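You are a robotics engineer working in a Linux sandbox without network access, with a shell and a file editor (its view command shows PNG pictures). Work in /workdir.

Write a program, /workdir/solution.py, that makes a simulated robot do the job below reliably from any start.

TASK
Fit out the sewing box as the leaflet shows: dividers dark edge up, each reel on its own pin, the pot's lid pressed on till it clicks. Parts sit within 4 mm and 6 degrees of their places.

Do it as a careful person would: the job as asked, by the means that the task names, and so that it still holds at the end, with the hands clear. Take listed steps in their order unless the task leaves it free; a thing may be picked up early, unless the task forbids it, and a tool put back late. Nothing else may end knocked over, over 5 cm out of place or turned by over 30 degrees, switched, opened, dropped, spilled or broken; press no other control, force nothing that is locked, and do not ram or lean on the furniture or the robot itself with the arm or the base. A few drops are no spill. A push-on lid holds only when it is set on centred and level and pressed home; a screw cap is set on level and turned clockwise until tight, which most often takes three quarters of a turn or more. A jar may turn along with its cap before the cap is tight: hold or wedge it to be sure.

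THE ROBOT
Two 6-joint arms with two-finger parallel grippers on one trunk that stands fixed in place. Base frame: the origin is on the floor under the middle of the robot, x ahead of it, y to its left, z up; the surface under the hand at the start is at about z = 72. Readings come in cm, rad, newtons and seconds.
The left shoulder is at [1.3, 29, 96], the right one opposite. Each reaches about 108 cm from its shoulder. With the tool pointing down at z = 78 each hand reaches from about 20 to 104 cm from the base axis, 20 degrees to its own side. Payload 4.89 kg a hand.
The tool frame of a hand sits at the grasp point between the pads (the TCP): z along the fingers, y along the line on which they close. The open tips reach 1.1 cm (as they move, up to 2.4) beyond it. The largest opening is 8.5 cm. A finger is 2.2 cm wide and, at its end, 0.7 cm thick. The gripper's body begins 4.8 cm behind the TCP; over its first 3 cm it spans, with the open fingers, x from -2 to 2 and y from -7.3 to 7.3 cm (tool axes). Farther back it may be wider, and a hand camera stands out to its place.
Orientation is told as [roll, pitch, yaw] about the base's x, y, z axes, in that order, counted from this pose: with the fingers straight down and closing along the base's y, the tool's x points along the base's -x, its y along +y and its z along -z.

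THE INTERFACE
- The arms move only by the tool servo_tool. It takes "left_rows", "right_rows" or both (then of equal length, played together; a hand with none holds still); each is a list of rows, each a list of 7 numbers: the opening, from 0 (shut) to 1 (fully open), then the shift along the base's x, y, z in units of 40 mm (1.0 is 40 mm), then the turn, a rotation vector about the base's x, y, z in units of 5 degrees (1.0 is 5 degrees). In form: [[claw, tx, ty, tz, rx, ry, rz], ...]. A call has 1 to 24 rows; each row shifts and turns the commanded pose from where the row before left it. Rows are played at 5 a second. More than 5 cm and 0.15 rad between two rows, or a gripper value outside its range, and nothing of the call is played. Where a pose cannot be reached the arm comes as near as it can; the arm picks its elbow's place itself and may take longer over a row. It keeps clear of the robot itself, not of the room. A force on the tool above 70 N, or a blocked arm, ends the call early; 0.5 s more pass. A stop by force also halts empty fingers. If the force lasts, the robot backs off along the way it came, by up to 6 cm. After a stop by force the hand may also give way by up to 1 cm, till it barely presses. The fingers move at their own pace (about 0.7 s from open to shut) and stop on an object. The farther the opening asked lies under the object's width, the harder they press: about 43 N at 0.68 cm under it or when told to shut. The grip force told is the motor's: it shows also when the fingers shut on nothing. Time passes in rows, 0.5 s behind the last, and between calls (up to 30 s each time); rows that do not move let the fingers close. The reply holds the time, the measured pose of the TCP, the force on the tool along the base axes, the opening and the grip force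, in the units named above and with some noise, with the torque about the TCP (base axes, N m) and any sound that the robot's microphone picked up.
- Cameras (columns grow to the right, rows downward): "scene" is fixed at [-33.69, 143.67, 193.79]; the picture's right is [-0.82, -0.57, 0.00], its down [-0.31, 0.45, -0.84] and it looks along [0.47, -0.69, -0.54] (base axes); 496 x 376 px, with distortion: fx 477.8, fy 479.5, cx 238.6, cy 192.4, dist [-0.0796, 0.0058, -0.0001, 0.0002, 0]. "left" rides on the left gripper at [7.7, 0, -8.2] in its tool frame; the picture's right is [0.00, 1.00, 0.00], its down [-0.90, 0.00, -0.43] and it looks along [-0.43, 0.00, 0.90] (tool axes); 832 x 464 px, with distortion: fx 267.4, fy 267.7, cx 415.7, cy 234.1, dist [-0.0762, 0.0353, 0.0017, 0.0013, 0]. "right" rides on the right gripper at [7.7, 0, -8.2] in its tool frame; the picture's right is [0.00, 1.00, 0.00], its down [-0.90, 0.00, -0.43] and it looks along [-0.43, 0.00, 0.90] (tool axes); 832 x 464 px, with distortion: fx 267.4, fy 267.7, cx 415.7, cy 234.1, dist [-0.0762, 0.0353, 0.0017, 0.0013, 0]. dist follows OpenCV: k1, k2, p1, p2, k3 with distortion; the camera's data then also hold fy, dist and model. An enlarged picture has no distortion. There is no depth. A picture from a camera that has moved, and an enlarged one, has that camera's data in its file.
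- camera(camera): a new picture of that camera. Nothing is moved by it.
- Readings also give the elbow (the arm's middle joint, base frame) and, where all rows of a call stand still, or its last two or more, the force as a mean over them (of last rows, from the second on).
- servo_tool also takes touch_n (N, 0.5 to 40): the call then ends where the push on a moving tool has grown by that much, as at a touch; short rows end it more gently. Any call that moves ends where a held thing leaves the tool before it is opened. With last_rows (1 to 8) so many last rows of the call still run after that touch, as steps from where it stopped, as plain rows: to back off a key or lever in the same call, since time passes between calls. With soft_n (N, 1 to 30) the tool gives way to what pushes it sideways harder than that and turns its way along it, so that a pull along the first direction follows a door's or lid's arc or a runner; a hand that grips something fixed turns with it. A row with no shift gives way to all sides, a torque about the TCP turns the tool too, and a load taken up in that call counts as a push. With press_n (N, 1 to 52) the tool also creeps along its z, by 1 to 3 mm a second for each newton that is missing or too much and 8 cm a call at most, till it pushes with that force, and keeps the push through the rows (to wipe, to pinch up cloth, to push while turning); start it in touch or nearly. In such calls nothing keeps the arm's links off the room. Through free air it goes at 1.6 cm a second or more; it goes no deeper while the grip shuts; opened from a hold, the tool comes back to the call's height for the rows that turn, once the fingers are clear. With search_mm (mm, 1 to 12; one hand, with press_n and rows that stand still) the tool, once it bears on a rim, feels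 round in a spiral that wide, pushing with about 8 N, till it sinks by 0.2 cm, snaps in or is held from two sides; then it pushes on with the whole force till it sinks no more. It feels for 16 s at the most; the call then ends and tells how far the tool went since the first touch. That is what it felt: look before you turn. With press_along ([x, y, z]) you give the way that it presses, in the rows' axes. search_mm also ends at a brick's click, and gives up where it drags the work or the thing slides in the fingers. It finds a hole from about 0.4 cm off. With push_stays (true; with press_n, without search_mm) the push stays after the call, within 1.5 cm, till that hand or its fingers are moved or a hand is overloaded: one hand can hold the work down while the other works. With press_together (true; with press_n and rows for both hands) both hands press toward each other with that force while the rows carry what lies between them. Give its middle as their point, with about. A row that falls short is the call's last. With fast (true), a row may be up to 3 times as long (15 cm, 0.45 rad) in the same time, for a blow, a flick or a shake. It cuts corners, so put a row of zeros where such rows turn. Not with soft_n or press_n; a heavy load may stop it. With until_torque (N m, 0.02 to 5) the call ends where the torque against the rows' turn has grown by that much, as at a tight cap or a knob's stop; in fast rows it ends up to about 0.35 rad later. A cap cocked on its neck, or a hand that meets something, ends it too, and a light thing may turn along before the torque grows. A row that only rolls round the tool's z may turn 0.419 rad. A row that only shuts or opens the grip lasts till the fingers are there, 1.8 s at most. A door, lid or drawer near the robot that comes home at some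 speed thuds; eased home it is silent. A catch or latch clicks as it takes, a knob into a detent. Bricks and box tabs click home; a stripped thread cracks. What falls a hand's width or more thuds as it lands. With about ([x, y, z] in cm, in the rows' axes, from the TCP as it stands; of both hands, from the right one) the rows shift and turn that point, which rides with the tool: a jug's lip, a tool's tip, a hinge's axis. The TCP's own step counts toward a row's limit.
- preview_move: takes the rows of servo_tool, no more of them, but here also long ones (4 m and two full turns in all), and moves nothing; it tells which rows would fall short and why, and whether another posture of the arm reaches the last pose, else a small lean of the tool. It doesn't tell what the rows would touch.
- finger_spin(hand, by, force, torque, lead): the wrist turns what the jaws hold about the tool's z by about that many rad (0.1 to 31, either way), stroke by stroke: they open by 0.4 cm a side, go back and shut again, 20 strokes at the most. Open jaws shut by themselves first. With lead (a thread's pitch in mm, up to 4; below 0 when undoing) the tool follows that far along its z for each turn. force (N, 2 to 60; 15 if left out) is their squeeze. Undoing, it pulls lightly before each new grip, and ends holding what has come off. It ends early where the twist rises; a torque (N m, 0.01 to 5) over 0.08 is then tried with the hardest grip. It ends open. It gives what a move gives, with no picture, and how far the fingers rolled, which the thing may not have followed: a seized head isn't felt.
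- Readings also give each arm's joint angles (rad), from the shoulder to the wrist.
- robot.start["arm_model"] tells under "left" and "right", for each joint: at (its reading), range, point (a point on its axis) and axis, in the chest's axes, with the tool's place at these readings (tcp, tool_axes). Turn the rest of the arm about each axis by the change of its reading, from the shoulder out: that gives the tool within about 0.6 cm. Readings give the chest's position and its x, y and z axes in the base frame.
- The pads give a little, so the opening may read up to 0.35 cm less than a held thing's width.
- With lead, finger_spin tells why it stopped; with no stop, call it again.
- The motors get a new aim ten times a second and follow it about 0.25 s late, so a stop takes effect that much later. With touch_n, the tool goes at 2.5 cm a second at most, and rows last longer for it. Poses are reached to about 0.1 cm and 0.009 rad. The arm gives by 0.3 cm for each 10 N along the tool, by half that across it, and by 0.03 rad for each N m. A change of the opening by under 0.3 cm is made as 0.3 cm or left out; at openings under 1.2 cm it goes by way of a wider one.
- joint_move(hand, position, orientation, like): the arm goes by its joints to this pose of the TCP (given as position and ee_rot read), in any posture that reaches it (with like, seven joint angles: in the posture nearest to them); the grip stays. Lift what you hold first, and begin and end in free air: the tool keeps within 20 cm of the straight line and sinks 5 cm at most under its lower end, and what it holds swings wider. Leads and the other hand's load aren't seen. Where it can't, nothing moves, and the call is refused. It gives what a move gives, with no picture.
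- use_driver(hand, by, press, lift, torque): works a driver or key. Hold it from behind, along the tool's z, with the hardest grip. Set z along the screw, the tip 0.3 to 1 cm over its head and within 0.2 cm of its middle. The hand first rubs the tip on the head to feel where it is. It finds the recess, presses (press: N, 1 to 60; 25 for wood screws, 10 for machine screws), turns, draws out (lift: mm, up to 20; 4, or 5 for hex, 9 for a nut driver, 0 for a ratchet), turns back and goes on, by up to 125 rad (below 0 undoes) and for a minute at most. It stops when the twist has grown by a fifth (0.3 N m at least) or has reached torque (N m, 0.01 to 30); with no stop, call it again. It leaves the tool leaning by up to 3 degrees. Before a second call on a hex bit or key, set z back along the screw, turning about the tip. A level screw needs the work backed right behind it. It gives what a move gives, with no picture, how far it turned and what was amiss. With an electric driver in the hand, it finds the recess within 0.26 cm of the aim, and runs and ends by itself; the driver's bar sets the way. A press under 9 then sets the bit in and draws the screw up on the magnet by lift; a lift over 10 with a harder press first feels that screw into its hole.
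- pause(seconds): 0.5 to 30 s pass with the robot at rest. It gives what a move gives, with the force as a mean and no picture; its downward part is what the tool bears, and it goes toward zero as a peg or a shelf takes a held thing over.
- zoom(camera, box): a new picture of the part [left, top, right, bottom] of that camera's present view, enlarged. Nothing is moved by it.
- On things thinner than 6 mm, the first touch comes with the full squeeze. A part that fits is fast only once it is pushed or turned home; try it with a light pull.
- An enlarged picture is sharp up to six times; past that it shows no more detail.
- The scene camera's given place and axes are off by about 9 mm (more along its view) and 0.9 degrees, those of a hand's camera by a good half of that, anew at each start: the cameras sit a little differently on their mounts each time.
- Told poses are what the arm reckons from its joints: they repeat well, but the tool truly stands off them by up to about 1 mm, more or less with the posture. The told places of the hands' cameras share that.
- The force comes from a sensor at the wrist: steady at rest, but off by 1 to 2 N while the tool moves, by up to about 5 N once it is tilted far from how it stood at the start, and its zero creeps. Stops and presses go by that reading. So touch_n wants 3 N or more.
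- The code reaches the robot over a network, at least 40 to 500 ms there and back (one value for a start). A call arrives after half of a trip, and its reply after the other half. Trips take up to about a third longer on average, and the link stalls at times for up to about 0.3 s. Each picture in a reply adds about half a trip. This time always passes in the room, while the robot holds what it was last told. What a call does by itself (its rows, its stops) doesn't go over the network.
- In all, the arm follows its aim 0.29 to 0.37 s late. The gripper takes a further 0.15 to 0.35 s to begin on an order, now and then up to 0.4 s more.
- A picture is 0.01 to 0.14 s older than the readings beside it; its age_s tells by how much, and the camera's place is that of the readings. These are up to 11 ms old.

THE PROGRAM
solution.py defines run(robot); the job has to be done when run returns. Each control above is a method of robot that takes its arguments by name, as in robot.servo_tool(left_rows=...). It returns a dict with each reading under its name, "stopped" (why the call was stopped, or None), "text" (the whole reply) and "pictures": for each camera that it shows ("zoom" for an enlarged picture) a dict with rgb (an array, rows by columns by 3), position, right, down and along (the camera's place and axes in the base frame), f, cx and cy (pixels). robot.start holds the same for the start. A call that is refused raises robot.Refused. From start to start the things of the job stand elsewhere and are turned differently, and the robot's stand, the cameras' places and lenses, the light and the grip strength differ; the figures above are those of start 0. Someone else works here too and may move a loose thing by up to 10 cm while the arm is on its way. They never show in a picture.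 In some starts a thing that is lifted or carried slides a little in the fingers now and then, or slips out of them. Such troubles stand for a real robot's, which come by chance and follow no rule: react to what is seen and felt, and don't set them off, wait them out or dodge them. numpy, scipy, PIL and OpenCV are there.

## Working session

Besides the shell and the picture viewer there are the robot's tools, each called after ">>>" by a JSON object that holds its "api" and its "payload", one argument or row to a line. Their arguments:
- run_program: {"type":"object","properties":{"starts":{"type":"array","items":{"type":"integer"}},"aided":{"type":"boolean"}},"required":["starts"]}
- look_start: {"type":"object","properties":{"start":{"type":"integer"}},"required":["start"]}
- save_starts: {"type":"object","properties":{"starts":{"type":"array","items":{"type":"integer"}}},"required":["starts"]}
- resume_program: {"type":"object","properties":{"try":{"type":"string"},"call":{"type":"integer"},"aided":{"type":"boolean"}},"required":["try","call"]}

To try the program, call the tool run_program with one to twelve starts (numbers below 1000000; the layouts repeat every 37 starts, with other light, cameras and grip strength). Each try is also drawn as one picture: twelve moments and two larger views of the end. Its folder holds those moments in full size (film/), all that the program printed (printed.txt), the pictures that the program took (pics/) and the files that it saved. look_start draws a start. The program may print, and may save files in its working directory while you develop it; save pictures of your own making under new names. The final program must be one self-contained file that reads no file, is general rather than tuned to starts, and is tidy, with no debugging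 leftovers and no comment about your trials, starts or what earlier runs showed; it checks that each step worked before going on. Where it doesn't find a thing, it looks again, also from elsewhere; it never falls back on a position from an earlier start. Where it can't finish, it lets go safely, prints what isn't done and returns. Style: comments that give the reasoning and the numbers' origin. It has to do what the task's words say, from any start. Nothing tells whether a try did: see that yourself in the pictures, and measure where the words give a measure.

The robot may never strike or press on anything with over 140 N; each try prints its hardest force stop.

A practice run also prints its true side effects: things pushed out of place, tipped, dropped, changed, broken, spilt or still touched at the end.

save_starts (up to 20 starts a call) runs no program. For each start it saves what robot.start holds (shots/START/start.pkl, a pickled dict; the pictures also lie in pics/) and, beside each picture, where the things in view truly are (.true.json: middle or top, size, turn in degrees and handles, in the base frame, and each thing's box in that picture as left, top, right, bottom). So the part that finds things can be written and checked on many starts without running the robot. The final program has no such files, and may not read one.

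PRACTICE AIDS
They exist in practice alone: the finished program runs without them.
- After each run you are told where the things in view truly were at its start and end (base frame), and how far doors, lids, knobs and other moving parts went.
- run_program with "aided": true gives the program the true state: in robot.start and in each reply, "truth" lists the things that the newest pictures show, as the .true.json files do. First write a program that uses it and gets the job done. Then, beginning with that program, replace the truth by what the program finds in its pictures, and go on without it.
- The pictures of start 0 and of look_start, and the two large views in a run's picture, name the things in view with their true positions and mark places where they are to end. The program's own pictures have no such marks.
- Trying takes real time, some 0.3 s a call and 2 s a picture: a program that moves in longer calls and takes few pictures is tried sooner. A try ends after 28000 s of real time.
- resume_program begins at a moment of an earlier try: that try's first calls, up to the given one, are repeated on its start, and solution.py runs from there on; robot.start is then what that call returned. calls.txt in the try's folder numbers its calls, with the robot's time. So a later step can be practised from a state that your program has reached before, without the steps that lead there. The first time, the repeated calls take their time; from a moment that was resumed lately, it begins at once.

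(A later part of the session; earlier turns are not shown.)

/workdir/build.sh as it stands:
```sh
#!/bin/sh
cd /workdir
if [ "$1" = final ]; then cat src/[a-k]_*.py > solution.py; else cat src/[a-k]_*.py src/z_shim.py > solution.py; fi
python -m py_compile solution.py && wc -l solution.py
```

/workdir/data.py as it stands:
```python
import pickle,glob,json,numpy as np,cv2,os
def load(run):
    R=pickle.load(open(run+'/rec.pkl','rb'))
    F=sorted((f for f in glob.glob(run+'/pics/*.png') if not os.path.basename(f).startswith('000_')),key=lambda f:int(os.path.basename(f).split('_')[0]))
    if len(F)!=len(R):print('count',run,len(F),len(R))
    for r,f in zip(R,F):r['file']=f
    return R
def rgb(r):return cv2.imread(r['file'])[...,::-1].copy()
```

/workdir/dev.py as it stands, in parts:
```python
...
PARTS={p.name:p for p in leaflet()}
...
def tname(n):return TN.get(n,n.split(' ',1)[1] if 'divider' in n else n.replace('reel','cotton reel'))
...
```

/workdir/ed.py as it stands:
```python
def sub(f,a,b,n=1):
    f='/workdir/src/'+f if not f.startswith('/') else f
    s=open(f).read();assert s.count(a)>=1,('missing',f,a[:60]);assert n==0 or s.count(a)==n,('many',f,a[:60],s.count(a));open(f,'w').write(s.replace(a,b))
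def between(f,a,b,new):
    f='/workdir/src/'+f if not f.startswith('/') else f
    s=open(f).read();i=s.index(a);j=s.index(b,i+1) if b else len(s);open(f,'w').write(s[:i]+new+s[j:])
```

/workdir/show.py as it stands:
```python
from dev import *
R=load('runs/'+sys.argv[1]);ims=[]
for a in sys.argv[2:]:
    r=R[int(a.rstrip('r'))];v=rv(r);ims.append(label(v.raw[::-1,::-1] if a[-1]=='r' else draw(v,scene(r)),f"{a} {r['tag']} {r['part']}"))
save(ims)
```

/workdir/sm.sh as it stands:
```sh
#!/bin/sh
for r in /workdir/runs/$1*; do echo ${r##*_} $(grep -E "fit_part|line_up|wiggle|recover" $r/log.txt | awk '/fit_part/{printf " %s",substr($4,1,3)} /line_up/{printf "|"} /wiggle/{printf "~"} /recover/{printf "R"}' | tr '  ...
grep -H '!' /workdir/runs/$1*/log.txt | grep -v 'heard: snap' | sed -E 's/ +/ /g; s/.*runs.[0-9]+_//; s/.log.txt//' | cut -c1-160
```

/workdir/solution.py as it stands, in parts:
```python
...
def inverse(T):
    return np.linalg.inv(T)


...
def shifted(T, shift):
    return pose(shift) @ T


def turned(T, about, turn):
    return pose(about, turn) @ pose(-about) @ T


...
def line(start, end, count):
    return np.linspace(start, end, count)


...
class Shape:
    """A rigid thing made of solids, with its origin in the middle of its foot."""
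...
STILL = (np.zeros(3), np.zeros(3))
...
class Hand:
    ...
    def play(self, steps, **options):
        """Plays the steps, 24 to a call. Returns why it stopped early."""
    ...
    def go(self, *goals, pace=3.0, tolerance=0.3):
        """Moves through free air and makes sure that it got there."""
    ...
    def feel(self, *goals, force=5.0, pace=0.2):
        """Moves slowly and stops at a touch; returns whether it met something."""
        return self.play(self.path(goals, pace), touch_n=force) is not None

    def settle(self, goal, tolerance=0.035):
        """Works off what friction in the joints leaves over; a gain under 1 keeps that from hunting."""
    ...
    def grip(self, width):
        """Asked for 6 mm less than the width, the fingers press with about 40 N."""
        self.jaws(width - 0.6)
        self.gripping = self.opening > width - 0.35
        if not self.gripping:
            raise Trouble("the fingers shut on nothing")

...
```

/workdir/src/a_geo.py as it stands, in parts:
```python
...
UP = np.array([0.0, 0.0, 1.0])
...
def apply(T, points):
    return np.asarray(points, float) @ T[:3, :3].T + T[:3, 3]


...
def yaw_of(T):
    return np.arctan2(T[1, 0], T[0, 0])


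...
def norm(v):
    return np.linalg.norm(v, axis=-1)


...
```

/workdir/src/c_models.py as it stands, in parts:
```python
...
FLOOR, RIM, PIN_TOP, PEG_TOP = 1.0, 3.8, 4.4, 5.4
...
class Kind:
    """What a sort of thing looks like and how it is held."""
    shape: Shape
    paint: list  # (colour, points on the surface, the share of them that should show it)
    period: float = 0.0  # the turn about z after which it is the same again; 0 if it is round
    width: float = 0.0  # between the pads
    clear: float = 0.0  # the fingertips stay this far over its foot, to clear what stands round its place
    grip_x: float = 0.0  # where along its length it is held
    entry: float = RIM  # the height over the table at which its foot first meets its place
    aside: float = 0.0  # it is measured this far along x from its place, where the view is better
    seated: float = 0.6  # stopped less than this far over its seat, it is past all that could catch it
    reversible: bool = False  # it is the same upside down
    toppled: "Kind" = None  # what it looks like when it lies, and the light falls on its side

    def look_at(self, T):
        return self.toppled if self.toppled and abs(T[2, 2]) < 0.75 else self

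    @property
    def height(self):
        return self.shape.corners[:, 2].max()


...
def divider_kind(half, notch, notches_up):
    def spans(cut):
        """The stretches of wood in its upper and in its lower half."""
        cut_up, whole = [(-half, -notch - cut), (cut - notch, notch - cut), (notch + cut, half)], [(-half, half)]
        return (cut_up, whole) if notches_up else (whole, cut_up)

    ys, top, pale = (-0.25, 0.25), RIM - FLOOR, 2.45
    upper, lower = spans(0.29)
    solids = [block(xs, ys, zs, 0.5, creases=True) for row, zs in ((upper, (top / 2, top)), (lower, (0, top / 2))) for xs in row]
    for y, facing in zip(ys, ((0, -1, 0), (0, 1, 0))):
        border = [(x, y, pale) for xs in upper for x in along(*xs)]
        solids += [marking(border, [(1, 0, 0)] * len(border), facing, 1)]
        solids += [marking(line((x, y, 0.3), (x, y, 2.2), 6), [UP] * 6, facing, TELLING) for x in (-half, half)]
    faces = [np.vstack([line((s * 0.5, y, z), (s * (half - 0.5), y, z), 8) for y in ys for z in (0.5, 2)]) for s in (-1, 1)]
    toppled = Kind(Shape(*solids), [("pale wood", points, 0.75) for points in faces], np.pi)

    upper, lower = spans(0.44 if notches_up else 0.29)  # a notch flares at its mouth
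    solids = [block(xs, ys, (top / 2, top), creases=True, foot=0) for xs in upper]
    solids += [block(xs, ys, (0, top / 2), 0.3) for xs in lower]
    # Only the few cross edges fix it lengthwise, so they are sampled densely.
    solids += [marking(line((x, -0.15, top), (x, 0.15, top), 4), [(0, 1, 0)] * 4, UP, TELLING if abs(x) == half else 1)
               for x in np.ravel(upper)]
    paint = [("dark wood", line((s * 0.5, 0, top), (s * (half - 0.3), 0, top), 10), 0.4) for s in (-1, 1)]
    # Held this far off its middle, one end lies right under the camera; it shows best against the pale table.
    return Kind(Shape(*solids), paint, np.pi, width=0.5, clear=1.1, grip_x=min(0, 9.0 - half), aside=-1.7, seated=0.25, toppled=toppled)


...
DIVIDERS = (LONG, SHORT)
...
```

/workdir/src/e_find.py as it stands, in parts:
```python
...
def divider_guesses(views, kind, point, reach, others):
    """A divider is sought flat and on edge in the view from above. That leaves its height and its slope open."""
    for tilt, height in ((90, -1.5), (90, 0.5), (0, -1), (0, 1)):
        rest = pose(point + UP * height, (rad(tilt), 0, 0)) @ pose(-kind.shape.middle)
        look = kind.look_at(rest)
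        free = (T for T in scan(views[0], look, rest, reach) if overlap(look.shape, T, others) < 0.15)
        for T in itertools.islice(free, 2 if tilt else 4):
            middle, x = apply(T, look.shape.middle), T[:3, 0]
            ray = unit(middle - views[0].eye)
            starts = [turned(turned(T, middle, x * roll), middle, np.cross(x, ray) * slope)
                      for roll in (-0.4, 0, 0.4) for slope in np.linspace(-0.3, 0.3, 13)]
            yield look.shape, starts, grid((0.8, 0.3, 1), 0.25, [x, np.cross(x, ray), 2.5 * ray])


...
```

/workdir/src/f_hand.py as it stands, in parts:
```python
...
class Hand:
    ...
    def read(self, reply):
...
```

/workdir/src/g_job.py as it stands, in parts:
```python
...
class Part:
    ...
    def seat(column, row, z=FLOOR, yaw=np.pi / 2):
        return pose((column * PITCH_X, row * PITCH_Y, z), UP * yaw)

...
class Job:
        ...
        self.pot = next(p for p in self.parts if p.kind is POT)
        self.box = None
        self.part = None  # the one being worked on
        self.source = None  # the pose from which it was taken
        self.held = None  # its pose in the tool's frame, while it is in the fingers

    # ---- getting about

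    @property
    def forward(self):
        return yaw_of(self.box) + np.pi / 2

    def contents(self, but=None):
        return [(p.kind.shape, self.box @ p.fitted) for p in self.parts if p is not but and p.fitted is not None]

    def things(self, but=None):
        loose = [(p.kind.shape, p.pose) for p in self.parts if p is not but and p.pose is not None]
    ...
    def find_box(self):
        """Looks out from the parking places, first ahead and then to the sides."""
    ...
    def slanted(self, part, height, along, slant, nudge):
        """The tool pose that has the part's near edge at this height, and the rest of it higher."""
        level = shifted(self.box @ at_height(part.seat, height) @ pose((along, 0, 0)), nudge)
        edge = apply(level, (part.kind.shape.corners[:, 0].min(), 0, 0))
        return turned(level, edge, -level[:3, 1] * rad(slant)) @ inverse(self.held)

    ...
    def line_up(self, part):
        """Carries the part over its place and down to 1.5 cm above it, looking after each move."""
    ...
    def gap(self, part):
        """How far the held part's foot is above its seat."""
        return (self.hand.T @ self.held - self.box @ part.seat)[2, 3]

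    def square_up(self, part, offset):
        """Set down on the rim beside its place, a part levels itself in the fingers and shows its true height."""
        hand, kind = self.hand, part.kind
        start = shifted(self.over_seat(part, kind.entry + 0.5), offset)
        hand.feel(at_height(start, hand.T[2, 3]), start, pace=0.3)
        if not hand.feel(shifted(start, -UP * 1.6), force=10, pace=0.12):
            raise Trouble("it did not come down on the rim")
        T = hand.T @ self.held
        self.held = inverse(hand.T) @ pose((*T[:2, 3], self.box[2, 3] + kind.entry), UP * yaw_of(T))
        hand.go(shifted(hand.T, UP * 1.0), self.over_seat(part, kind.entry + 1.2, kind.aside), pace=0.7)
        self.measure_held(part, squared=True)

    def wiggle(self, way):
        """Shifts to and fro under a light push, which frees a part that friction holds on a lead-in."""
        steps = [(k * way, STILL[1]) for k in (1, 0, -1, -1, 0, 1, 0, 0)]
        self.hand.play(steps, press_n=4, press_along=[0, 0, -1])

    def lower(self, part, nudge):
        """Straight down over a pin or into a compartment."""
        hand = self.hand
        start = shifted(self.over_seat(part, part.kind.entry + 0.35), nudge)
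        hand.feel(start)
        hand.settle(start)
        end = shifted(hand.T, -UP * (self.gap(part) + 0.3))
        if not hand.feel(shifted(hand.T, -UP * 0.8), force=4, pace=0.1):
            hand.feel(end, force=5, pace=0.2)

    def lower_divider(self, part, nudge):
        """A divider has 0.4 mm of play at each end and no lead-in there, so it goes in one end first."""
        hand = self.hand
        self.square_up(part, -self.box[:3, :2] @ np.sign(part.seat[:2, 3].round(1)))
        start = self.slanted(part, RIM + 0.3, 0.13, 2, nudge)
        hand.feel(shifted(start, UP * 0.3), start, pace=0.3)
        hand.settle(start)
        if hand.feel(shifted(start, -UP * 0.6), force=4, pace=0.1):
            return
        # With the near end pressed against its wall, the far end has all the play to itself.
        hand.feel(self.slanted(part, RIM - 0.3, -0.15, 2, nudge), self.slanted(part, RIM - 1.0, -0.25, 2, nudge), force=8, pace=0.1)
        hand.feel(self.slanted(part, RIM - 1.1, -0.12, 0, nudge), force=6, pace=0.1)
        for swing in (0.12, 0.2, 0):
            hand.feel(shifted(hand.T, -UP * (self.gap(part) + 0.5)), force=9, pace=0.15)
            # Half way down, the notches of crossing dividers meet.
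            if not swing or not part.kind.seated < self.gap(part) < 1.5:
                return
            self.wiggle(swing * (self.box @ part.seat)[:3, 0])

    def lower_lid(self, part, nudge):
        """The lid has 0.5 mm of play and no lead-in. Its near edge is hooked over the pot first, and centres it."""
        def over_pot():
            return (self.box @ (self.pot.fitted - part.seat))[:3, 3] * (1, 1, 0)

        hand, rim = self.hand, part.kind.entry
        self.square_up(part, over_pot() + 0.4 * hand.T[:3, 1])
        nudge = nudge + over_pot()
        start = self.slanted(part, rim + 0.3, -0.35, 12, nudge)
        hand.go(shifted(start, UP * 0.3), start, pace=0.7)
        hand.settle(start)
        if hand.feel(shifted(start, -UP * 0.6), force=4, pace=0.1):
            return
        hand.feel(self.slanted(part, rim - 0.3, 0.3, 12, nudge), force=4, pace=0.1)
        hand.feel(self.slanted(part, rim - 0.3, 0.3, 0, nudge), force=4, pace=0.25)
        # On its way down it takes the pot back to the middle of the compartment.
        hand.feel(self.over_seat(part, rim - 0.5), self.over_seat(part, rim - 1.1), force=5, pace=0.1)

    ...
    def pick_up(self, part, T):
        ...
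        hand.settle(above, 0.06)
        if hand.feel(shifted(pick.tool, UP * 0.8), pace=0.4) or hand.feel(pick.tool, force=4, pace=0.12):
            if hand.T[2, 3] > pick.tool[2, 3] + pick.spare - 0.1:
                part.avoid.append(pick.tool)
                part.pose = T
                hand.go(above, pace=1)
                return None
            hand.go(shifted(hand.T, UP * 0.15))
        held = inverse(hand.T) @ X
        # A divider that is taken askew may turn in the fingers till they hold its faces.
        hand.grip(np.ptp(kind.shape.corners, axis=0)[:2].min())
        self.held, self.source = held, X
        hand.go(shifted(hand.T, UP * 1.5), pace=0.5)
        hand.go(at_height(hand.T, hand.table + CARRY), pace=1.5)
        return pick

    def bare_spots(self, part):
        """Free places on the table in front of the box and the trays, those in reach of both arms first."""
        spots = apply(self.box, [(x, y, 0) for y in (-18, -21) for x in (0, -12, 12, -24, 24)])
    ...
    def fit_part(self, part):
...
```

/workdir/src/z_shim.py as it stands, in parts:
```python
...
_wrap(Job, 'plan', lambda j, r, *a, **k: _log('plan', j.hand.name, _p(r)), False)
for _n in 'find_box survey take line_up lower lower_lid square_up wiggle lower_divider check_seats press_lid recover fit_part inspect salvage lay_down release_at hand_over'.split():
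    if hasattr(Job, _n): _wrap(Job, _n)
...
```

>>> {"api": "run_program", "payload": {
  "starts": [0,4],
  "aided": true
}}

```text
start 0: the program ran to its end; ended at 777 s after 395 calls; force stops 0; side effects: none; picture: runs/017_start0/film.png
truly, at the start (base frame, cm): sewing box middle [68.0, -9.8, 74.7], turned -87.0 degrees; long divider middle [66.8, 16.5, 73.9], turned -90.0 degrees; short divider middle [62.4, 16.5, 73.9], turned -90.0 degrees; long divider middle [75.6, 16.5, 73.9], turned -90.0 degrees; short divider middle [71.2, 16.5, 73.9], turned -90.0 degrees; red cotton reel middle [76.0, -40.5, 74.7], turned -90.0 degrees; orange cotton reel middle [69.5, -28.7, 74.7], turned -90.0 degrees; yellow cotton reel middle [76.0, -46.3, 74.7], turned -90.0 degrees; green cotton reel middle [76.0, -28.7, 74.7], turned -90.0 degrees; blue cotton reel middle [69.5, -34.5, 74.7], turned -90.0 degrees; purple cotton reel middle [76.0, -34.5, 74.7], turned -90.0 degrees; pincushion block middle [62.6, -30.5, 75.3], turned -90.0 degrees; button pot middle [62.6, -39.5, 74.6], turned -90.0 degrees; brass thimble middle [62.4, -46.3, 73.6], turned -90.0 degrees; button pot lid middle [69.3, -43.7, 73.1], turned -90.0 degrees; notions tray middle [69.0, -37.5, 72.8], turned -90.0 degrees
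truly, at the end (base frame, cm): sewing box middle [67.9, -9.5, 74.7], turned -87.0 degrees; long divider middle [65.2, -9.6, 74.4], turned 93.0 degrees; short divider middle [62.4, 16.5, 73.9], turned -90.0 degrees; long divider middle [70.6, -9.3, 74.4], turned -87.0 degrees; short divider middle [67.7, -6.0, 74.4], turned 3.0 degrees; red cotton reel middle [76.0, -40.5, 74.7], turned -90.0 degrees; orange cotton reel middle [69.5, -28.7, 74.7], turned -90.0 degrees; yellow cotton reel middle [76.0, -46.3, 74.7], turned -90.0 degrees; green cotton reel middle [76.0, -28.7, 74.7], turned -90.0 degrees; blue cotton reel middle [69.5, -34.5, 74.7], turned -90.0 degrees; purple cotton reel middle [76.0, -34.5, 74.7], turned -90.0 degrees; pincushion block middle [62.6, -30.5, 75.3], turned -90.0 degrees; button pot middle [62.6, -39.5, 74.6], turned -90.0 degrees; brass thimble middle [62.4, -46.3, 73.6], turned -90.0 degrees; button pot lid middle [69.3, -43.7, 73.1], turned -90.0 degrees; divider tray middle [69.0, 16.5, 72.8], turned -90.0 degrees
back long divider: DROPPED
front long divider: DROPPED
left short divider: DROPPED
Not fitted: right short divider, red reel, orange reel, yellow reel, green reel, blue reel, purple reel, pincushion, button pot, thimble, lid

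start 4: the program ran to its end; ended at 2334 s after 1037 calls; force stops 0; side effects: none; picture: runs/017_start4/film.png
truly, at the start (base frame, cm): sewing box middle [50.6, -44.2, 74.7], turned -135.0 degrees; long divider middle [69.4, -26.2, 73.9], turned -136.0 degrees; short divider middle [66.3, -23.0, 73.9], turned -136.0 degrees; long divider middle [75.5, -32.5, 73.9], turned -136.0 degrees; short divider middle [72.4, -29.3, 73.9], turned -136.0 degrees; red cotton reel middle [35.7, -71.8, 74.7], turned -135.0 degrees; orange cotton reel middle [39.5, -58.8, 74.7], turned -135.0 degrees; yellow cotton reel middle [31.6, -75.9, 74.7], turned -135.0 degrees; green cotton reel middle [44.1, -63.4, 74.7], turned -135.0 degrees; blue cotton reel middle [35.4, -62.9, 74.7], turned -135.0 degrees; purple cotton reel middle [40.0, -67.5, 74.7], turned -135.0 degrees; pincushion block middle [33.3, -55.2, 75.3], turned -135.0 degrees; button pot middle [26.9, -61.6, 74.6], turned -135.0 degrees; brass thimble middle [22.0, -66.3, 73.6], turned -135.0 degrees; button pot lid middle [28.7, -69.3, 73.1], turned -135.0 degrees; notions tray middle [32.9, -64.7, 72.8], turned -135.0 degrees
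truly, at the end (base frame, cm): sewing box middle [51.0, -43.7, 74.7], turned -136.0 degrees; long divider middle [49.1, -41.7, 74.4], turned -136.0 degrees; short divider middle [66.3, -23.1, 73.9], turned -136.0 degrees; long divider middle [52.9, -45.6, 74.4], turned 44.0 degrees; short divider middle [53.4, -11.9, 73.4], turned -136.0 degrees; orange cotton reel middle [39.5, -58.8, 74.7], turned -135.0 degrees; green cotton reel middle [44.1, -63.4, 74.7], turned -135.0 degrees; blue cotton reel middle [35.4, -62.9, 74.7], turned -135.0 degrees; pincushion block middle [33.3, -55.2, 75.3], turned -135.0 degrees; button pot middle [26.9, -61.6, 74.6], turned -135.0 degrees; brass thimble middle [22.0, -66.3, 73.6], turned -135.0 degrees; sewing box leaflet middle [70.5, -64.8, 85.3], turned -136.0 degrees; divider tray middle [70.9, -27.8, 72.8], turned -136.0 degrees; notions tray middle [32.9, -64.7, 72.8], turned -135.0 degrees
back long divider: DROPPED
front long divider: DROPPED
front long divider: it slipped out of the fingers
left short divider: DROPPED
left short divider: the fingers shut on nothing
left short divider: it is not in sight
left short divider: it is not in sight
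left short divider: the fingers shut on nothing
Not fitted: left short divider, right short divider, red reel, orange reel, yellow reel, green reel, blue reel, purple reel, pincushion, button pot, thimble, lid
```

```bash
cd /workdir && cat > sv.sh <<'E'
#!/bin/sh
for r in /workdir/runs/$1*; do echo "== ${r##*/}"; grep -E "fit_part|! |fallen \(|fallen F|picked|hand_over|lay_down|preview|cpu" $r/log.txt | grep -v 'heard: \(thud\|snap\)' | sed -E 's/ +/ /g; s/\[ /[/g; s/ \]/]/g; s/-?0\. /0 /g; s/([[ -])0\./\1./g; s/^ [0-9]+ //; s/[()'"'"',]//g' | cut -c1-${2:-130}; done
E
chmod +x sv.sh; ./sv.sh 017
```

```text
== 017_start0
c22 fit_part back long divider
c64 fallen [-9.45 2.6 3.92][93.1 -13.5 166.1] tilt 93 true tilt 93 err [0 .01 .07]
c73 picked [70.36 -6.67 76.57][-180 -13.5 78.7] w 2.82 lean 0 flat True cost 1.88
c73 hand_over back long divider
c117 fallen [-.06 -17.94 -.06][.3 -.1 164.9] tilt 0 true tilt 0 err [.15 .05 -.]
c149 fit_part front long divider
c184 fallen [-15.45 -1.41 3.12][89.6 -12.6 -2.4] tilt 90 true tilt 90 err [.14 0 .06]
c192 picked [64.53 6.22 77.32][180 -12.6 -89.7] w 2.80 lean 0 flat True cost 1.63
c192 hand_over front long divider
c217 fallen [-12.09 -17.85 .02][-.1 0 -165.2] tilt 0 true tilt 0 err [.16 -.02 .05]
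c249 fit_part left short divider
c287 fallen [-20.91 3.56 1.95][107.4 -2.7 -6.4] tilt 107 true tilt 108 err [-.04 -.05 .11]
c293 picked None
c302 fallen [-20.91 3.51 1.95][107.6 -2.7 -6.5] tilt 108 true tilt 108 err [.02 -.05 .11]
c311 picked [69.64 16.31 75.19][180 2.7 86.1] w 2.82 lean 0 flat False cost 2.55
c311 lay_down left short divider
c329 fallen [-11.86 -19.54 .21][90.5 .1 -179.4] tilt 90 true tilt 90 err [.02 -.02 .08]
c337 picked [49.42 1.58 74.49][180 .1 93.1] w 2.80 lean 0 flat True cost 1.53
c337 hand_over left short divider
c362 fallen [-12.05 -17.95 -.06][-.2 .1 164.9] tilt 0 true tilt 0 err [0 -.03 .02]
c395 cpu 97.07360919
== 017_start4
c22 fit_part back long divider
c63 fallen [-10.29 5.5 4.02][89.7 0 -9.7] tilt 90 true tilt 90 err [.06 -.12 .07]
c71 picked [65.77 -36.29 78.27][-180 0 -144.6] w 2.80 lean 0 flat True cost 1.62
c71 hand_over back long divider
c97 fallen [-24. -20.92 .01][.3 0 165.] tilt 0 true tilt 0 err [.13 0 .06]
c126 fit_part front long divider
c160 fallen [-15.99 -.53 2.78][-.1 12.6 178.7] tilt 13 true tilt 12 err [.07 -.11 .06]
c169 ! STOP stopped in row 7 right hand: the held thing left the tool; the commanded pose is now the measured one
c169 ! TROUBLE it slipped out of the fingers
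c195 fallen [-16.02 -.64 2.79][-.5 12.5 176.5] tilt 12 true tilt 12 err [.12 -.11 .07]
c205 picked [62.11 -31.76 78.24][-180 -12.5 -138.2] w .53 lean 0 flat False cost .14
c205 lay_down front long divider
c222 fallen [-24.03 -20.83 .04][.2 0 179.9] tilt 0 true tilt 0 err [.08 -.03 .05]
c310 fit_part left short divider
c344 fallen [-22.34 8.09 2.03][116.9 0 8.8] tilt 117 true tilt 118 err [.02 -.02 .06]
c353 picked [71.62 -33.12 75.07][180 0 -126.7] w 2.72 lean 0 flat False cost 2.91
c353 lay_down left short divider
c388 fallen False
c388 fallen False
c412 fallen False
c436 fallen False
c455 preview right hand would fall short: row 5 6 row 5: the arm would meet the robots body; short by .7 cm and .087 rad; no clear
c456 preview right hand would fall short: row 4 5 6 7 row 4: the arm would meet the robots body; short by 1.8 cm and .175 rad; no 
c460 preview right hand would fall short: row 3 4 5 6 7 8 9 10 row 3: the arm would meet the robots body; short by 1.0 cm and .157
c461 preview right hand would fall short: row 3 4 5 6 7 8 9 10 row 3: the arm would meet the robots body; short by 1.8 cm and .244
c462 preview right hand would fall short: row 4 5 6 7 8 9 10 row 4: the arm would meet the robots body; short by 1.1 cm and .192 r
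c465 fallen False
c486 fallen False
c510 fallen [-26.46 -4.11 3.29][-28.4 -1.7 -179.1] tilt 28 true tilt 0 err [.22 1.27 2.68]
c516 ! TROUBLE the fingers shut on nothing
c542 fallen False
c566 fallen False
c590 fallen False
c612 preview right hand would fall short: row 2 3 4 5 6 7 8 9 10 row 2: the arm would meet the robots body; short by .3 cm and .03
c613 preview right hand would fall short: row 2 3 4 5 6 7 8 9 10 row 2: the arm would meet the robots body; short by .7 cm and .07
c614 preview right hand would fall short: row 3 4 5 6 7 8 9 10 row 3: the arm would meet the robots body; short by 1.8 cm and .279
c615 preview right hand would fall short: row 3 4 5 6 7 8 9 10 row 3: the arm would meet the robots body; short by 1.1 cm and .209
c616 preview right hand would fall short: row 3 4 5 6 row 3: the arm would meet the robots body; short by 1.1 cm and .14 rad; anot
c617 preview right hand would fall short: row 2 3 4 row 2: the arm would meet the robots body; short by 1.3 cm and .122 rad; no cl
c620 fallen False
c642 fallen False
c666 fallen False
c676 preview right hand would fall short: row 4 5 6 row 4: the arm would meet the robots body; short by .5 cm and .052 rad; no cle
c677 preview right hand would fall short: row 4 5 6 7 row 4: the arm would meet the robots body; short by .4 cm and .035 rad; no c
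c678 preview right hand would fall short: row 5 6 row 5: the arm would meet the robots body; short by .4 cm and .052 rad; no clear
c691 preview right hand would fall short: row 2 3 4 5 6 7 8 9 10 row 2: the arm would meet the robots body; short by 2.0 cm and .2
c692 preview right hand would fall short: row 2 3 4 5 6 7 8 9 10 row 2: the arm would meet the robots body; short by 2.4 cm and .2
c693 preview right hand would fall short: row 2 3 4 5 6 7 8 9 10 row 2: the arm would meet the robots body; short by 1.7 cm and .2
c694 preview right hand would fall short: row 2 3 4 5 row 2: the arm would meet the robots body; short by 1.4 cm and .262 rad; ano
c695 preview right hand would fall short: row 2 3 4 5 6 row 2: the arm would meet the robots body; short by 2.6 cm and .244 rad; a
c696 preview right hand would fall short: row 2 3 4 5 6 row 2: the arm would meet the robots body; short by 2.2 cm and .244 rad; a
c699 fallen False
c703 preview right hand would fall short: row 3 4 row 3: the arm would meet the robots body; short by 1.1 cm and .035 rad; no clea
c704 preview right hand would fall short: row 3 4 5 row 3: the arm would meet the robots body; short by .3 cm and .017 rad; no cle
c714 preview right hand would fall short: row 4 5 6 7 8 9 10 row 4: the arm would meet the robots body; short by 1.8 cm and .175 r
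c715 preview right hand would fall short: row 3 4 5 6 7 8 9 10 row 3: the arm would meet the robots body; short by 2.6 cm and .227
c727 fallen False
c753 fallen False
c777 fallen False
c801 fallen False
c820 preview right hand would fall short: row 5 6 row 5: the arm would meet the robots body; short by .4 cm and .035 rad; no clear
c821 preview right hand would fall short: row 4 5 6 7 row 4: the arm would meet the robots body; short by .8 cm and .087 rad; no c
c825 preview right hand would fall short: row 4 5 6 7 8 9 10 row 4: the arm would meet the robots body; short by 1.7 cm and .262 r
c826 preview right hand would fall short: row 3 4 5 6 7 8 9 10 row 3: the arm would meet the robots body; short by 1.1 cm and .14 
c829 fallen False
c850 fallen False
c874 fallen False
c884 preview right hand would fall short: row 4 5 6 row 4: the arm would meet the robots body; short by .5 cm and .052 rad; no cle
c885 preview right hand would fall short: row 4 5 6 7 row 4: the arm would meet the robots body; short by .4 cm and .035 rad; no c
c886 preview right hand would fall short: row 5 6 row 5: the arm would meet the robots body; short by .4 cm and .052 rad; no clear
c896 preview right hand would fall short: row 4 5 6 7 row 4: the arm would meet the robots body; short by .4 cm and .035 rad; no c
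c902 fallen False
c906 preview right hand would fall short: row 3 4 row 3: the arm would meet the robots body; short by 1.1 cm and .035 rad; no clea
c907 preview right hand would fall short: row 3 4 5 row 3: the arm would meet the robots body; short by .3 cm and .017 rad; no cle
c917 preview right hand would fall short: row 4 5 6 7 8 9 10 row 4: the arm would meet the robots body; short by 1.8 cm and .175 r
c918 preview right hand would fall short: row 3 4 5 6 7 8 9 10 row 3: the arm would meet the robots body; short by 2.6 cm and .227
c930 fallen False
c956 fallen False
c980 fallen False
c1004 fallen False
c1028 fallen [.86 2. 5.72][-18.9 14.2 174.9] tilt 23 true tilt 0 err [-14.55 -22.1 5.17]
c1035 ! TROUBLE the fingers shut on nothing
c1037 ! TROUBLE the left short divider could not be fitted
c1037 cpu 786.34838659
```

```bash
cd /workdir && sed -i 's/|preview|cpu/|cpu/' sv.sh && sed -n '/c353 /,/c388 /p' runs/017_start4/log.txt | grep -v settle | sed -E 's/ +/ /g' | cut -c1-150 | tail -22; sed -n '/c222 /,/c310 /p' runs/017_start4/log.txt | grep -E "line_up|wiggle|feel True|held" | sed -E 's/ +/ /g' | cut -c1-170 | head -40
```

```text
 728 c353 picked ('[ 71.62 -33.12 75.07][ 180. -0. -126.7]', 'w 2.72 lean 0 flat False cost 2.91')
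 728 c353 lay_down left short divider
 728 c354 release_at left short divider
 736 c356 feel False {'pace': 0.4} F[ 0.4 -0.6 0.6] M[0.09 0.04 0.03] op 0.49 [-19.68 20.45 1.53][117. 0.3 -90.3]
 739 c357 feel True {'force': 4, 'pace': 0.12} F[0.3 0. 1.5] M[-0.01 0.04 0.03] op 0.49 [-19.67 20.47 0.54][117. 0.2 -90.3]
 742 c359 jaws (0.99,) F[ 0.3 -0.5 0.7] M[0.07 0.05 0.02] op 0.99 z 2.66
 744 c360 jaws (2.49,) F[ 0.1 -0.5 0.4] M[0.07 0. 0.02] op 2.48 z 2.66
 747 c361 find_fallen left short divider
 752 c364 look 83 look_round
 756 c367 look 84 look_round
 762 c370 look 85 look_round
 762 c370 fit part 0.21 [0.07 1. 0.14][43. -0.8 -0.2]
 762 c370 locate left short divider 0.41[ 53.1 -12.9 68.2] 0.37[ 53. -13. 68.4] 0.35[ 53.1 -12.8 68.4]
 762 c370 find_fallen left short divider
 774 c373 look 86 look_round
 778 c376 look 87 look_round
 783 c379 look 88 look_round
 797 c382 look 89 look_round
 801 c385 look 90 look_round
 807 c388 look 91 look_round
 506 c229 line_up front long divider
 512 c232 look 52 measure_held
 512 c233 look 53 measure_held
 512 c233 held [-1.55 -0.03 3.55][ 179.4 -0. -180. ] F[ 0.3 -0.3 0.7] M[0.05 0.05 0.01] op 0.49 [-1.76 0.04 4.31][-0. -0.1 -0.1]
 519 c235 feel True {'force': 10, 'pace': 0.12} F[ 1.2 -0.4 1.2] M[0.07 0.1 0.01] op 0.49 [0.04 1.04 2.81][ 0. -0.1 -0.2]
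 521 c237 look 54 measure_held
 521 c238 look 55 measure_held
 521 c238 held [-1.55 -0.03 3.56][ 179.4 -0.1 -180. ] F[ 0.3 -1.2 0. ] M[0.16 0.01 0.02] op 0.49 [-1.71 0.01 3.94][0. 0.6 0.3]
 533 c244 feel True {'force': 8, 'pace': 0.1} F[ 0.8 0. -0.3] M[0.05 0.16 0.04] op 0.49 [-0.11 0.1 2.44][ 0.2 -2.1 0.2]
 534 c245 feel True {'force': 6, 'pace': 0.1} F[0.4 0. 1.6] M[-0.13 0.14 0.02] op 0.49 [-0.12 0.06 2.43][ 0. -1.9 0.1]
 536 c246 feel True {'force': 9, 'pace': 0.15} F[-1.5 -2.9 1.4] M[ 0.03 -0.07 -0.05] op 0.49 [-0.13 -0.01 1.95][-0.3 -1.7 -0.1]
 536 c246 line_up front long divider
 540 c249 look 56 measure_held
 540 c250 look 57 measure_held
 540 c250 held [-1.6 -0.03 3.56][ 179.4 -0.1 -180. ] F[-0.1 -0.8 0.6] M[ 0.09 -0.02 0.03] op 0.49 [-1.42 -0.05 4.31][ 0.1 -0. 0.3]
 547 c252 feel True {'force': 10, 'pace': 0.12} F[-0.4 -0.9 1.4] M[ 0.17 -0.15 0. ] op 0.49 [-0.07 1.05 2.85][-0.1 0.1 0.3]
 549 c254 look 58 measure_held
 549 c255 look 59 measure_held
 549 c255 held [-1.55 -0.03 3.61][ 179.5 -0. -180. ] F[ 0.4 -1. -0.1] M[0.09 0.03 0.01] op 0.49 [-1.67 -0.04 3.94][ 0.2 0.1 -0.2]
 560 c260 feel True {'force': 6, 'pace': 0.1} F[0.2 0.7 2. ] M[-0.18 0.27 -0.1 ] op 0.49 [-0.2 -0.03 2.14][-0. -1.3 -0. ]
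 562 c261 feel True {'force': 9, 'pace': 0.15} F[-1.7 1.3 1.2] M[-0.27 0.29 -0.09] op 0.49 [-0.2 -0.02 1.94][-0.2 -1.4 -0.2]
 562 c261 line_up front long divider
 566 c264 look 60 measure_held
 566 c265 look 61 measure_held
 566 c265 held [-1.61 -0.04 3.55][ 179.5 2.1 -179.9] F[0.4 0.1 1.4] M[-0.02 0.07 0.02] op 0.49 [-1.38 0.05 4.28][-0. -2.4 0.6]
 572 c267 feel True {'force': 10, 'pace': 0.12} F[ 0.4 -0.4 0.9] M[0. 0.12 0.01] op 0.49 [-0.01 0.96 2.8 ][-0.3 0.3 0.1]
 574 c269 look 62 measure_held
 574 c270 look 63 measure_held
 574 c270 held [-1.62 -0.01 3.55][ 179.7 2.4 -180. ] F[-0.3 -0.7 0.2] M[ 0.08 -0.06 0.01] op 0.49 [-1.67 0.07 3.92][0.2 0.1 0.1]
 580 c272 feel True {'force': 4, 'pace': 0.1} F[0.5 0.3 0.6] M[0.05 0.06 0.04] op 0.49 [0.18 0.05 2.96][-0.2 -2. 0. ]
 580 c272 line_up front long divider
 584 c275 look 64 measure_held
 584 c276 look 65 measure_held
 584 c276 held [-1.61 -0.01 3.55][179.7 2.2 180. ] F[0.3 0.6 0.6] M[-0.09 0.05 0.01] op 0.49 [-1.71 0.08 4.2 ][0.4 0.2 0. ]
 591 c278 feel True {'force': 10, 'pace': 0.12} F[-0.2 -0.4 -0.2] M[ 0.05 -0.04 0.05] op 0.49 [0.1 0.94 2.78][-0.3 -0.2 -0. ]
 593 c280 look 66 measure_held
 593 c281 look 67 measure_held
 593 c281 held [-1.6 0. 3.53][-180. 2.1 180. ] F[ 0.8 -1.2 0. ] M[0.13 0.08 0.03] op 0.49 [-1.74 0.09 3.95][0.2 0.2 0. ]
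 604 c289 feel True {'force': 4, 'pace': 0.1} F[ 1. -0.8 1. ] M[0.12 0.1 0.02] op 0.49 [-0.07 -0.13 3.12][ 0. -1.8 0.1]
 604 c289 line_up front long divider
```

```bash
cd /workdir && cat held.py; python - <<'E'
from dev import *
R=load('runs/017_start4')
for i in range(50,78):
    r=R[i]
    if r['held'] is None or i%2==0:continue
    k=PARTS[r['part']].kind;n=R[i+1];X=r['T']@(n['held'] if n['held'] is not None else r['held'])
    c=apply(X,k.shape.middle);t=min((t for t in r['truth'] if t['name']==tname(r['part'])),key=lambda t:norm(t['centre']-c))
    b=[t for t in R[i-1]['truth'] if t['name']=='sewing box'][0]
    B=n['box'];print(i,'part err',(c-t['centre'])@B[:3,:3],'tilt',t['tilt'],'box err',(apply(B,UP*2.7)-b['centre'])@B[:3,:3],b['centre'],b['yaw'],np.degrees(yaw_of(B)).round(1))
E
python show.py 017_start4 55 59 83r 84r
```

```text
from dev import *
O={}
for run in sys.argv[1:]:
    R=load(run);prev=None
    for i,r in enumerate(R):
        if r['tag']=='measure_held' and R[i-1]['tag']=='measure_held' and R[i-2]['tag']=='recheck':
            k=PARTS[r['part']].kind;v=rv(r);T=r['T']@r['held']
            X,s=fit_held(v,k,T,False);c=apply(T,k.shape.middle)
            t=min([t for t in r['truth'] if t['name']==tname(r['part'])],key=lambda t:norm(t['centre']-c),default=None)
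            if t is None:continue
            e=(t['centre']-c+UP*(r['table']-72))@T[:3,:3];d=(apply(X,k.shape.middle)-c)@T[:3,:3]
            X2,s2=fit_held(v,k,shifted(T,UP*.45),False);d2=(apply(X2,k.shape.middle)-c)@T[:3,:3]
            O.setdefault(tname(r['part']).split()[0 if 'div' in r['part'] else -1],[]).append([s,*d,np.degrees(turn_between(T,X)@T[:3,1]),*e,t['tilt'],*(d2-d)[[0,2]],i,int(run.split('start')[1])])
np.set_printoptions(precision=2)
for k,o in O.items():
    o=np.array(o);odd=(abs(o[:,5:8]).max(1)>.2)|(abs(o[:,1:4]).max(1)>.2)|(abs(o[:,9:11]).max(1)>.1)|(o[:,8]>1)|(abs(o[:,4])>1)|(o[:,0]<.65)
    print(k,len(o),'mean',o[~odd,:5].mean(0),'sd',o[~odd,:5].std(0))
    for q in o[odd]:print('   ',int(q[-1]),int(q[-2]),q[:1],q[1:5],'true',q[5:9],'re',q[9:11])
53 part err [ 0.072 -0.001  0.047] tilt 0 box err [0.048 0.056 0.051] [50.7, -44.1, 74.7] -135.0 -134.6
55 part err [ 0.03   0.015 -0.015] tilt 1 box err [0.02  0.028 0.042] [50.7, -44.1, 74.7] -135.0 -134.7
57 part err [ 0.123 -0.011 -0.099] tilt 3 box err [-0.008  0.049  0.04 ] [50.8, -44.0, 74.7] -135.0 -135.1
59 part err [ 0.027 -0.008 -0.005] tilt 0 box err [-0.001  0.044  0.054] [50.8, -44.0, 74.7] -135.0 -135.1
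61 part err [0.065 0.012 0.018] tilt 3 box err [0.056 0.034 0.043] [51.0, -43.8, 74.7] -136.0 -135.5
63 part err [ 0.093  0.021 -0.035] tilt 0 box err [0.019 0.018 0.042] [51.0, -43.8, 74.7] -136.0 -135.6
65 part err [0.084 0.013 0.068] tilt 0 box err [0.043 0.012 0.053] [51.0, -43.8, 74.7] -136.0 -135.6
67 part err [0.041 0.067 0.006] tilt 0 box err [0.035 0.042 0.054] [51.0, -43.8, 74.7] -136.0 -135.6
69 part err [ 0.052  0.065 -0.042] tilt 0 box err [0.042 0.031 0.026] [51.0, -43.8, 74.7] -136.0 -135.6
71 part err [ 0.015  0.061 -0.038] tilt 0 box err [0.02  0.027 0.052] [51.0, -43.8, 74.7] -136.0 -135.5
```

View /workdir/pics/a.png

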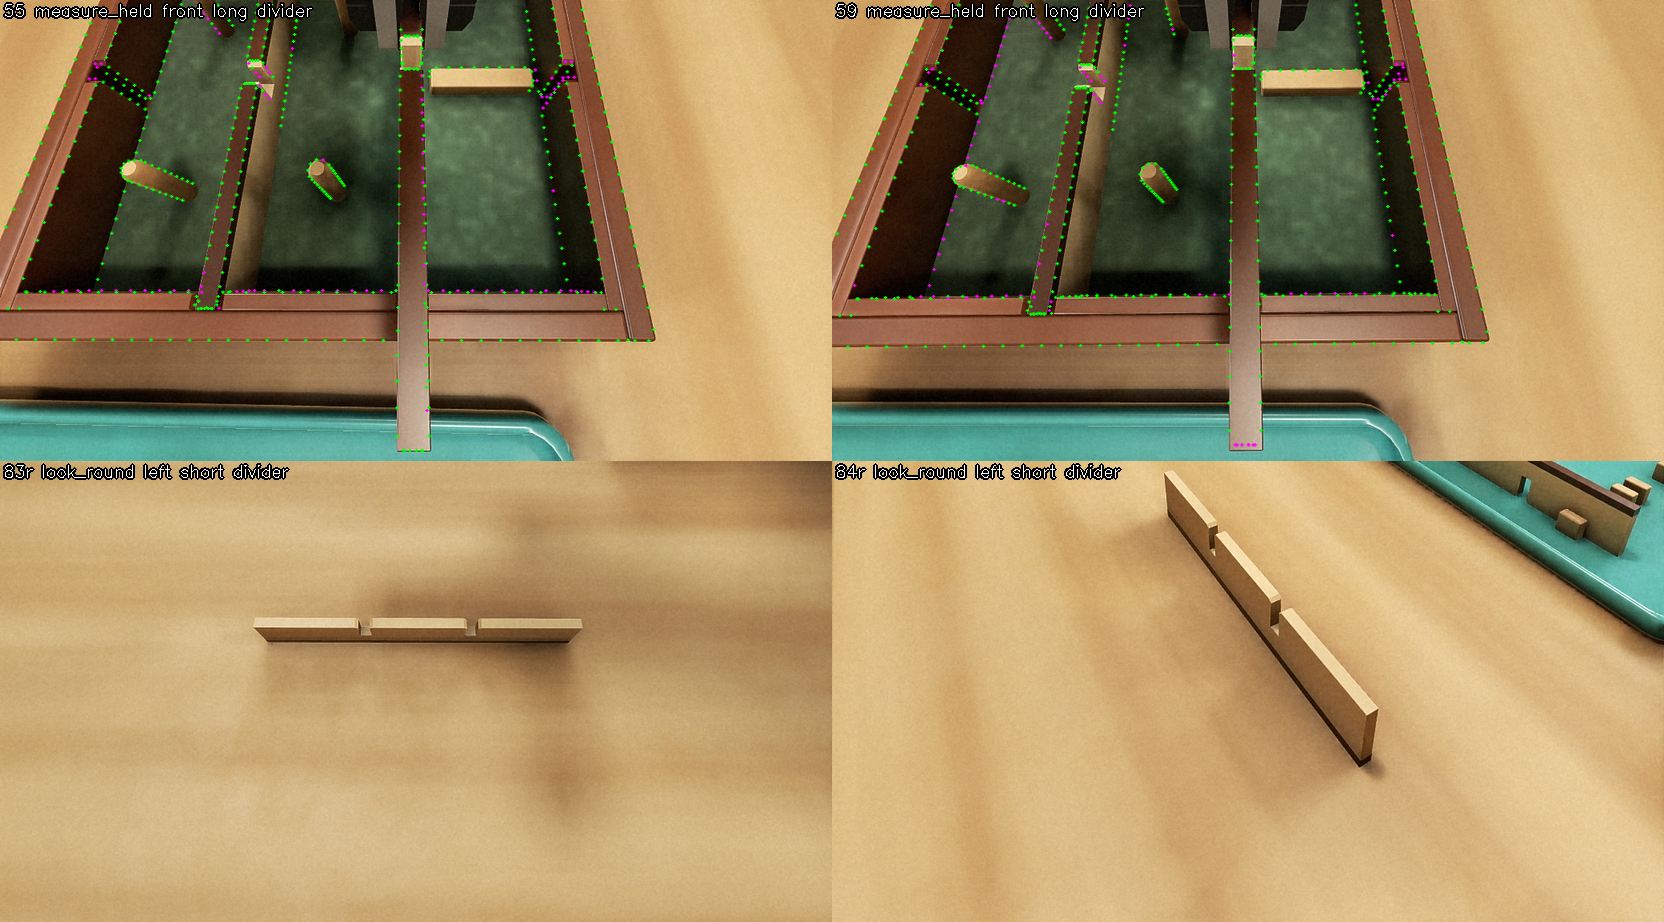

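```bash
cd /workdir && ./sm.sh 012 | head -12; ./sm.sh 017 | head -2;  python - <<'E'
import re,glob
import numpy as np
# box motion per divider + where feel stopped
for run in sorted(glob.glob('/workdir/runs/012_*')+glob.glob('/workdir/runs/017_*')):
    L=open(run+'/log.txt').read().split('lower_divider')[1:]
    out=[]
    for b in L:
        b=re.split('line_up|check_seat',b)[0].split('settle')[-1]
        s=''
        for l in b.splitlines():
            if 'feel' in l:
                v=[float(x) for x in re.findall(r'\[([^\]]*)\]',l)[2].split()]
                s+=('%.1f,'%v[2] if 'True' in l else '.')
        out.append(s)
    print(run[-7:],*out)
E
```

```text
start12
start13 bac|RRRR
start14
start15 butRRRR
start16 lef|~
start17
start18 redRRRR
start19 lef|~
start20 rig|~ pin|R|
start21 fro|| lid||
start22 purR|
start23 lef|~ greR|
start0 bacR| froR| lefR|
start4 bacR| froRR||||| lefRRRRR
start12 ...0.1, ...-0.0, ...0.0, ...-0.0,
start13
start14 ...0.0, ...0.0, ...-0.0, ...-0.0,
start15 ...0.0, .2.3,.-0.0, ...-0.0, ...0.0,
start16 ...0.0, ...-0.0, ...1.2,0.0, ...-0.0,
start17 ..2.2,. ...0.0, ...-0.0, ...0.0,
start18 ...-0.1, ...-0.0, ...0.0, ...0.0,
start19 .... ...-0.0, ...1.2,0.0, ...0.0,
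start20 .... ...-0.0, ...-0.0, ...1.2,-0.0,
start21 ...-0.0, .2.4,2.2,2.1, .2.4,.-0.1, ...0.0, .2.3,.0.0,
start22 ...-0.0, ..2.2,-0.0, ...-0.0, ...-0.0,
start23 ...0.1, ...-0.1, ...1.2,0.0, ...-0.0,
_start0 .2.8,.0.0, ...0.0, ...0.0,
_start4 .2.4,.-0.0, .2.4,2.4,1.9, ..2.1,1.9, 3.0, 3.1, ...-0.1,
```

```bash
cd /workdir && python - <<'E'
from ed import *
between('c_models.py','    toppled: "Kind" = None','    @property','''    toppled: "Kind" = None  # what it looks like when it lies, and the light falls on its side
    inverted: "Kind" = None  # the same, upside down

    def look_at(self, T):
        return (self.inverted if T[2, 2] < -0.85 else self.toppled if T[2, 2] < 0.75 else None) or self

''')
sub('c_models.py','''for points in faces], np.pi)
''','''for points in faces], np.pi)
    inverted = replace(toppled, paint=[("pale wood", line((-half, 0, 0), (half, 0, 0), 20), 0.6)])
''')
sub('c_models.py','''    return Kind(Shape(*solids), paint, np.pi, width=0.5, clear=1.1, grip_x=min(0, 9.0 - half), aside=-1.7, seated=0.25, toppled=toppled)''','''    return Kind(Shape(*solids), paint, np.pi, width=0.5, clear=1.1, grip_x=min(0, 9.0 - half), aside=-1.7, seated=0.25,
                toppled=toppled, inverted=inverted)''')
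sub('e_find.py','((90, -1.5), (90, 0.5), (0, -1), (0, 1))','((90, -1.5), (90, 0.5), (90, -3), (0, -1), (0, 1), (180, -1.5))')
sub('g_job.py','''        held = inverse(hand.T) @ X
        # A divider that is taken askew may turn in the fingers till they hold its faces.
        hand.grip(np.ptp(kind.shape.corners, axis=0)[:2].min())
        self.held, self.source = held, X
''','''        hand.grip(np.ptp(kind.shape.corners, axis=0)[:2].min())
        if kind in DIVIDERS and hand.opening < 1:
            # Taken askew, it has turned till the pads hold its faces.
            y = hand.T[:3, 1]
            X = turned(X, apply(X, kind.shape.middle), X[:3, 0] * np.arctan((y @ X[:3, 2]) / (y @ X[:3, 1])))
            pick.flat = False
        self.held, self.source = inverse(hand.T) @ X, X
''')
between('g_job.py','    def wiggle','    def lower(','''    def ease(self, goals, force, shift, turn=STILL[1]):
        """Feels its way down. Where friction holds the part on a lead-in, it sways under a push of about 3 N."""
        hand = self.hand
        for scale in (1, 1.6):
            if not hand.feel(*goals, force=force, pace=0.1):
                return True
            sways = [(k * scale * shift, k * scale * turn) for k in (1, 0, -1, -1, 0, 1)]
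            hand.play([(-UP * 0.08, STILL[1]), *sways])
            goals = goals[-1:]
        return not hand.feel(*goals, force=force, pace=0.1)

''')
between('g_job.py','    def lower_divider','    def lower_lid','''    def lower_divider(self, part, nudge):
        """A divider has 0.4 mm of play at each end and no lead-in there, so it goes in one end first."""
        def stage(depth, along, slant):
            return self.slanted(part, RIM - depth, along, slant, nudge)

        hand = self.hand
        self.square_up(part, -self.box[:3, :2] @ np.sign(part.seat[:2, 3].round(1)))
        x, y = (self.box @ part.seat)[:3, :2].T
        start = stage(-0.3, 0.13, 2)
        hand.feel(shifted(start, UP * 0.3), start, pace=0.3)
        hand.settle(start)
        if not self.ease([stage(0.3, 0.13, 2)], 4, 0.12 * y):
            return
        # With the near end pressed against its wall, the far end has all the play to itself. It sways about the near one.
        if not self.ease([stage(0.3, -0.15, 2), stage(1.0, -0.2, 2), stage(1.1, -0.12, 0)], 6, 0.09 * y, 0.01 * UP):
            return
        # Half way down, the notches of crossing dividers meet.
        if self.ease([shifted(hand.T, -UP * (self.gap(part) - 0.6))], 8, 0.12 * x):
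            hand.feel(shifted(hand.T, -UP * 1.2), force=9, pace=0.15)

''')
sub('z_shim.py','square_up wiggle','square_up')
E
cat > exp_div.py <<'E'

def _old(self, part, nudge):
    hand = self.hand
    self.square_up(part, -self.box[:3, :2] @ np.sign(part.seat[:2, 3].round(1)))
    start = self.slanted(part, RIM + 0.3, 0.13, 2, nudge)
    hand.feel(shifted(start, UP * 0.3), start, pace=0.3)
    hand.settle(start)
    if hand.feel(shifted(start, -UP * 0.6), force=4, pace=0.1):
        return
    hand.feel(self.slanted(part, RIM - 0.3, -0.15, 2, nudge), self.slanted(part, RIM - 1.0, -0.25, 2, nudge), force=8, pace=0.1)
    hand.feel(self.slanted(part, RIM - 1.1, -0.12, 0, nudge), force=6, pace=0.1)
    hand.feel(shifted(hand.T, -UP * (self.gap(part) + 0.5)), force=9, pace=0.15)
_put_in = Job.put_in
def _put(self, part):
    k = self.parts.index(part); res = ''
    for y in {1: (0, .08, -.08, .14, -.14), 2: (.08, -.08, 0)}.get(k, ()):
        for f in (_old, Job.lower_divider)[k - 1:]:
            self.line_up(part); b = self.box
            f(self, part, (self.box @ part.seat)[:3, 1] * y)
            res += ' %s%+.2f:%.1f' % ('o' if f is _old else 'n', y, self.gap(part))
            self.hand.go(shifted(self.hand.T, UP * 3), pace=.5)
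    print(part.name, res)
    _put_in(self, part)
Job.put_in = _put
def _work(self):
    self.find_box()
    for k in range(3): self.fit_part(self.parts[k])
Job.work = _work
E
./build.sh && cat exp_div.py >> solution.py
```

```text
1770 solution.py
```

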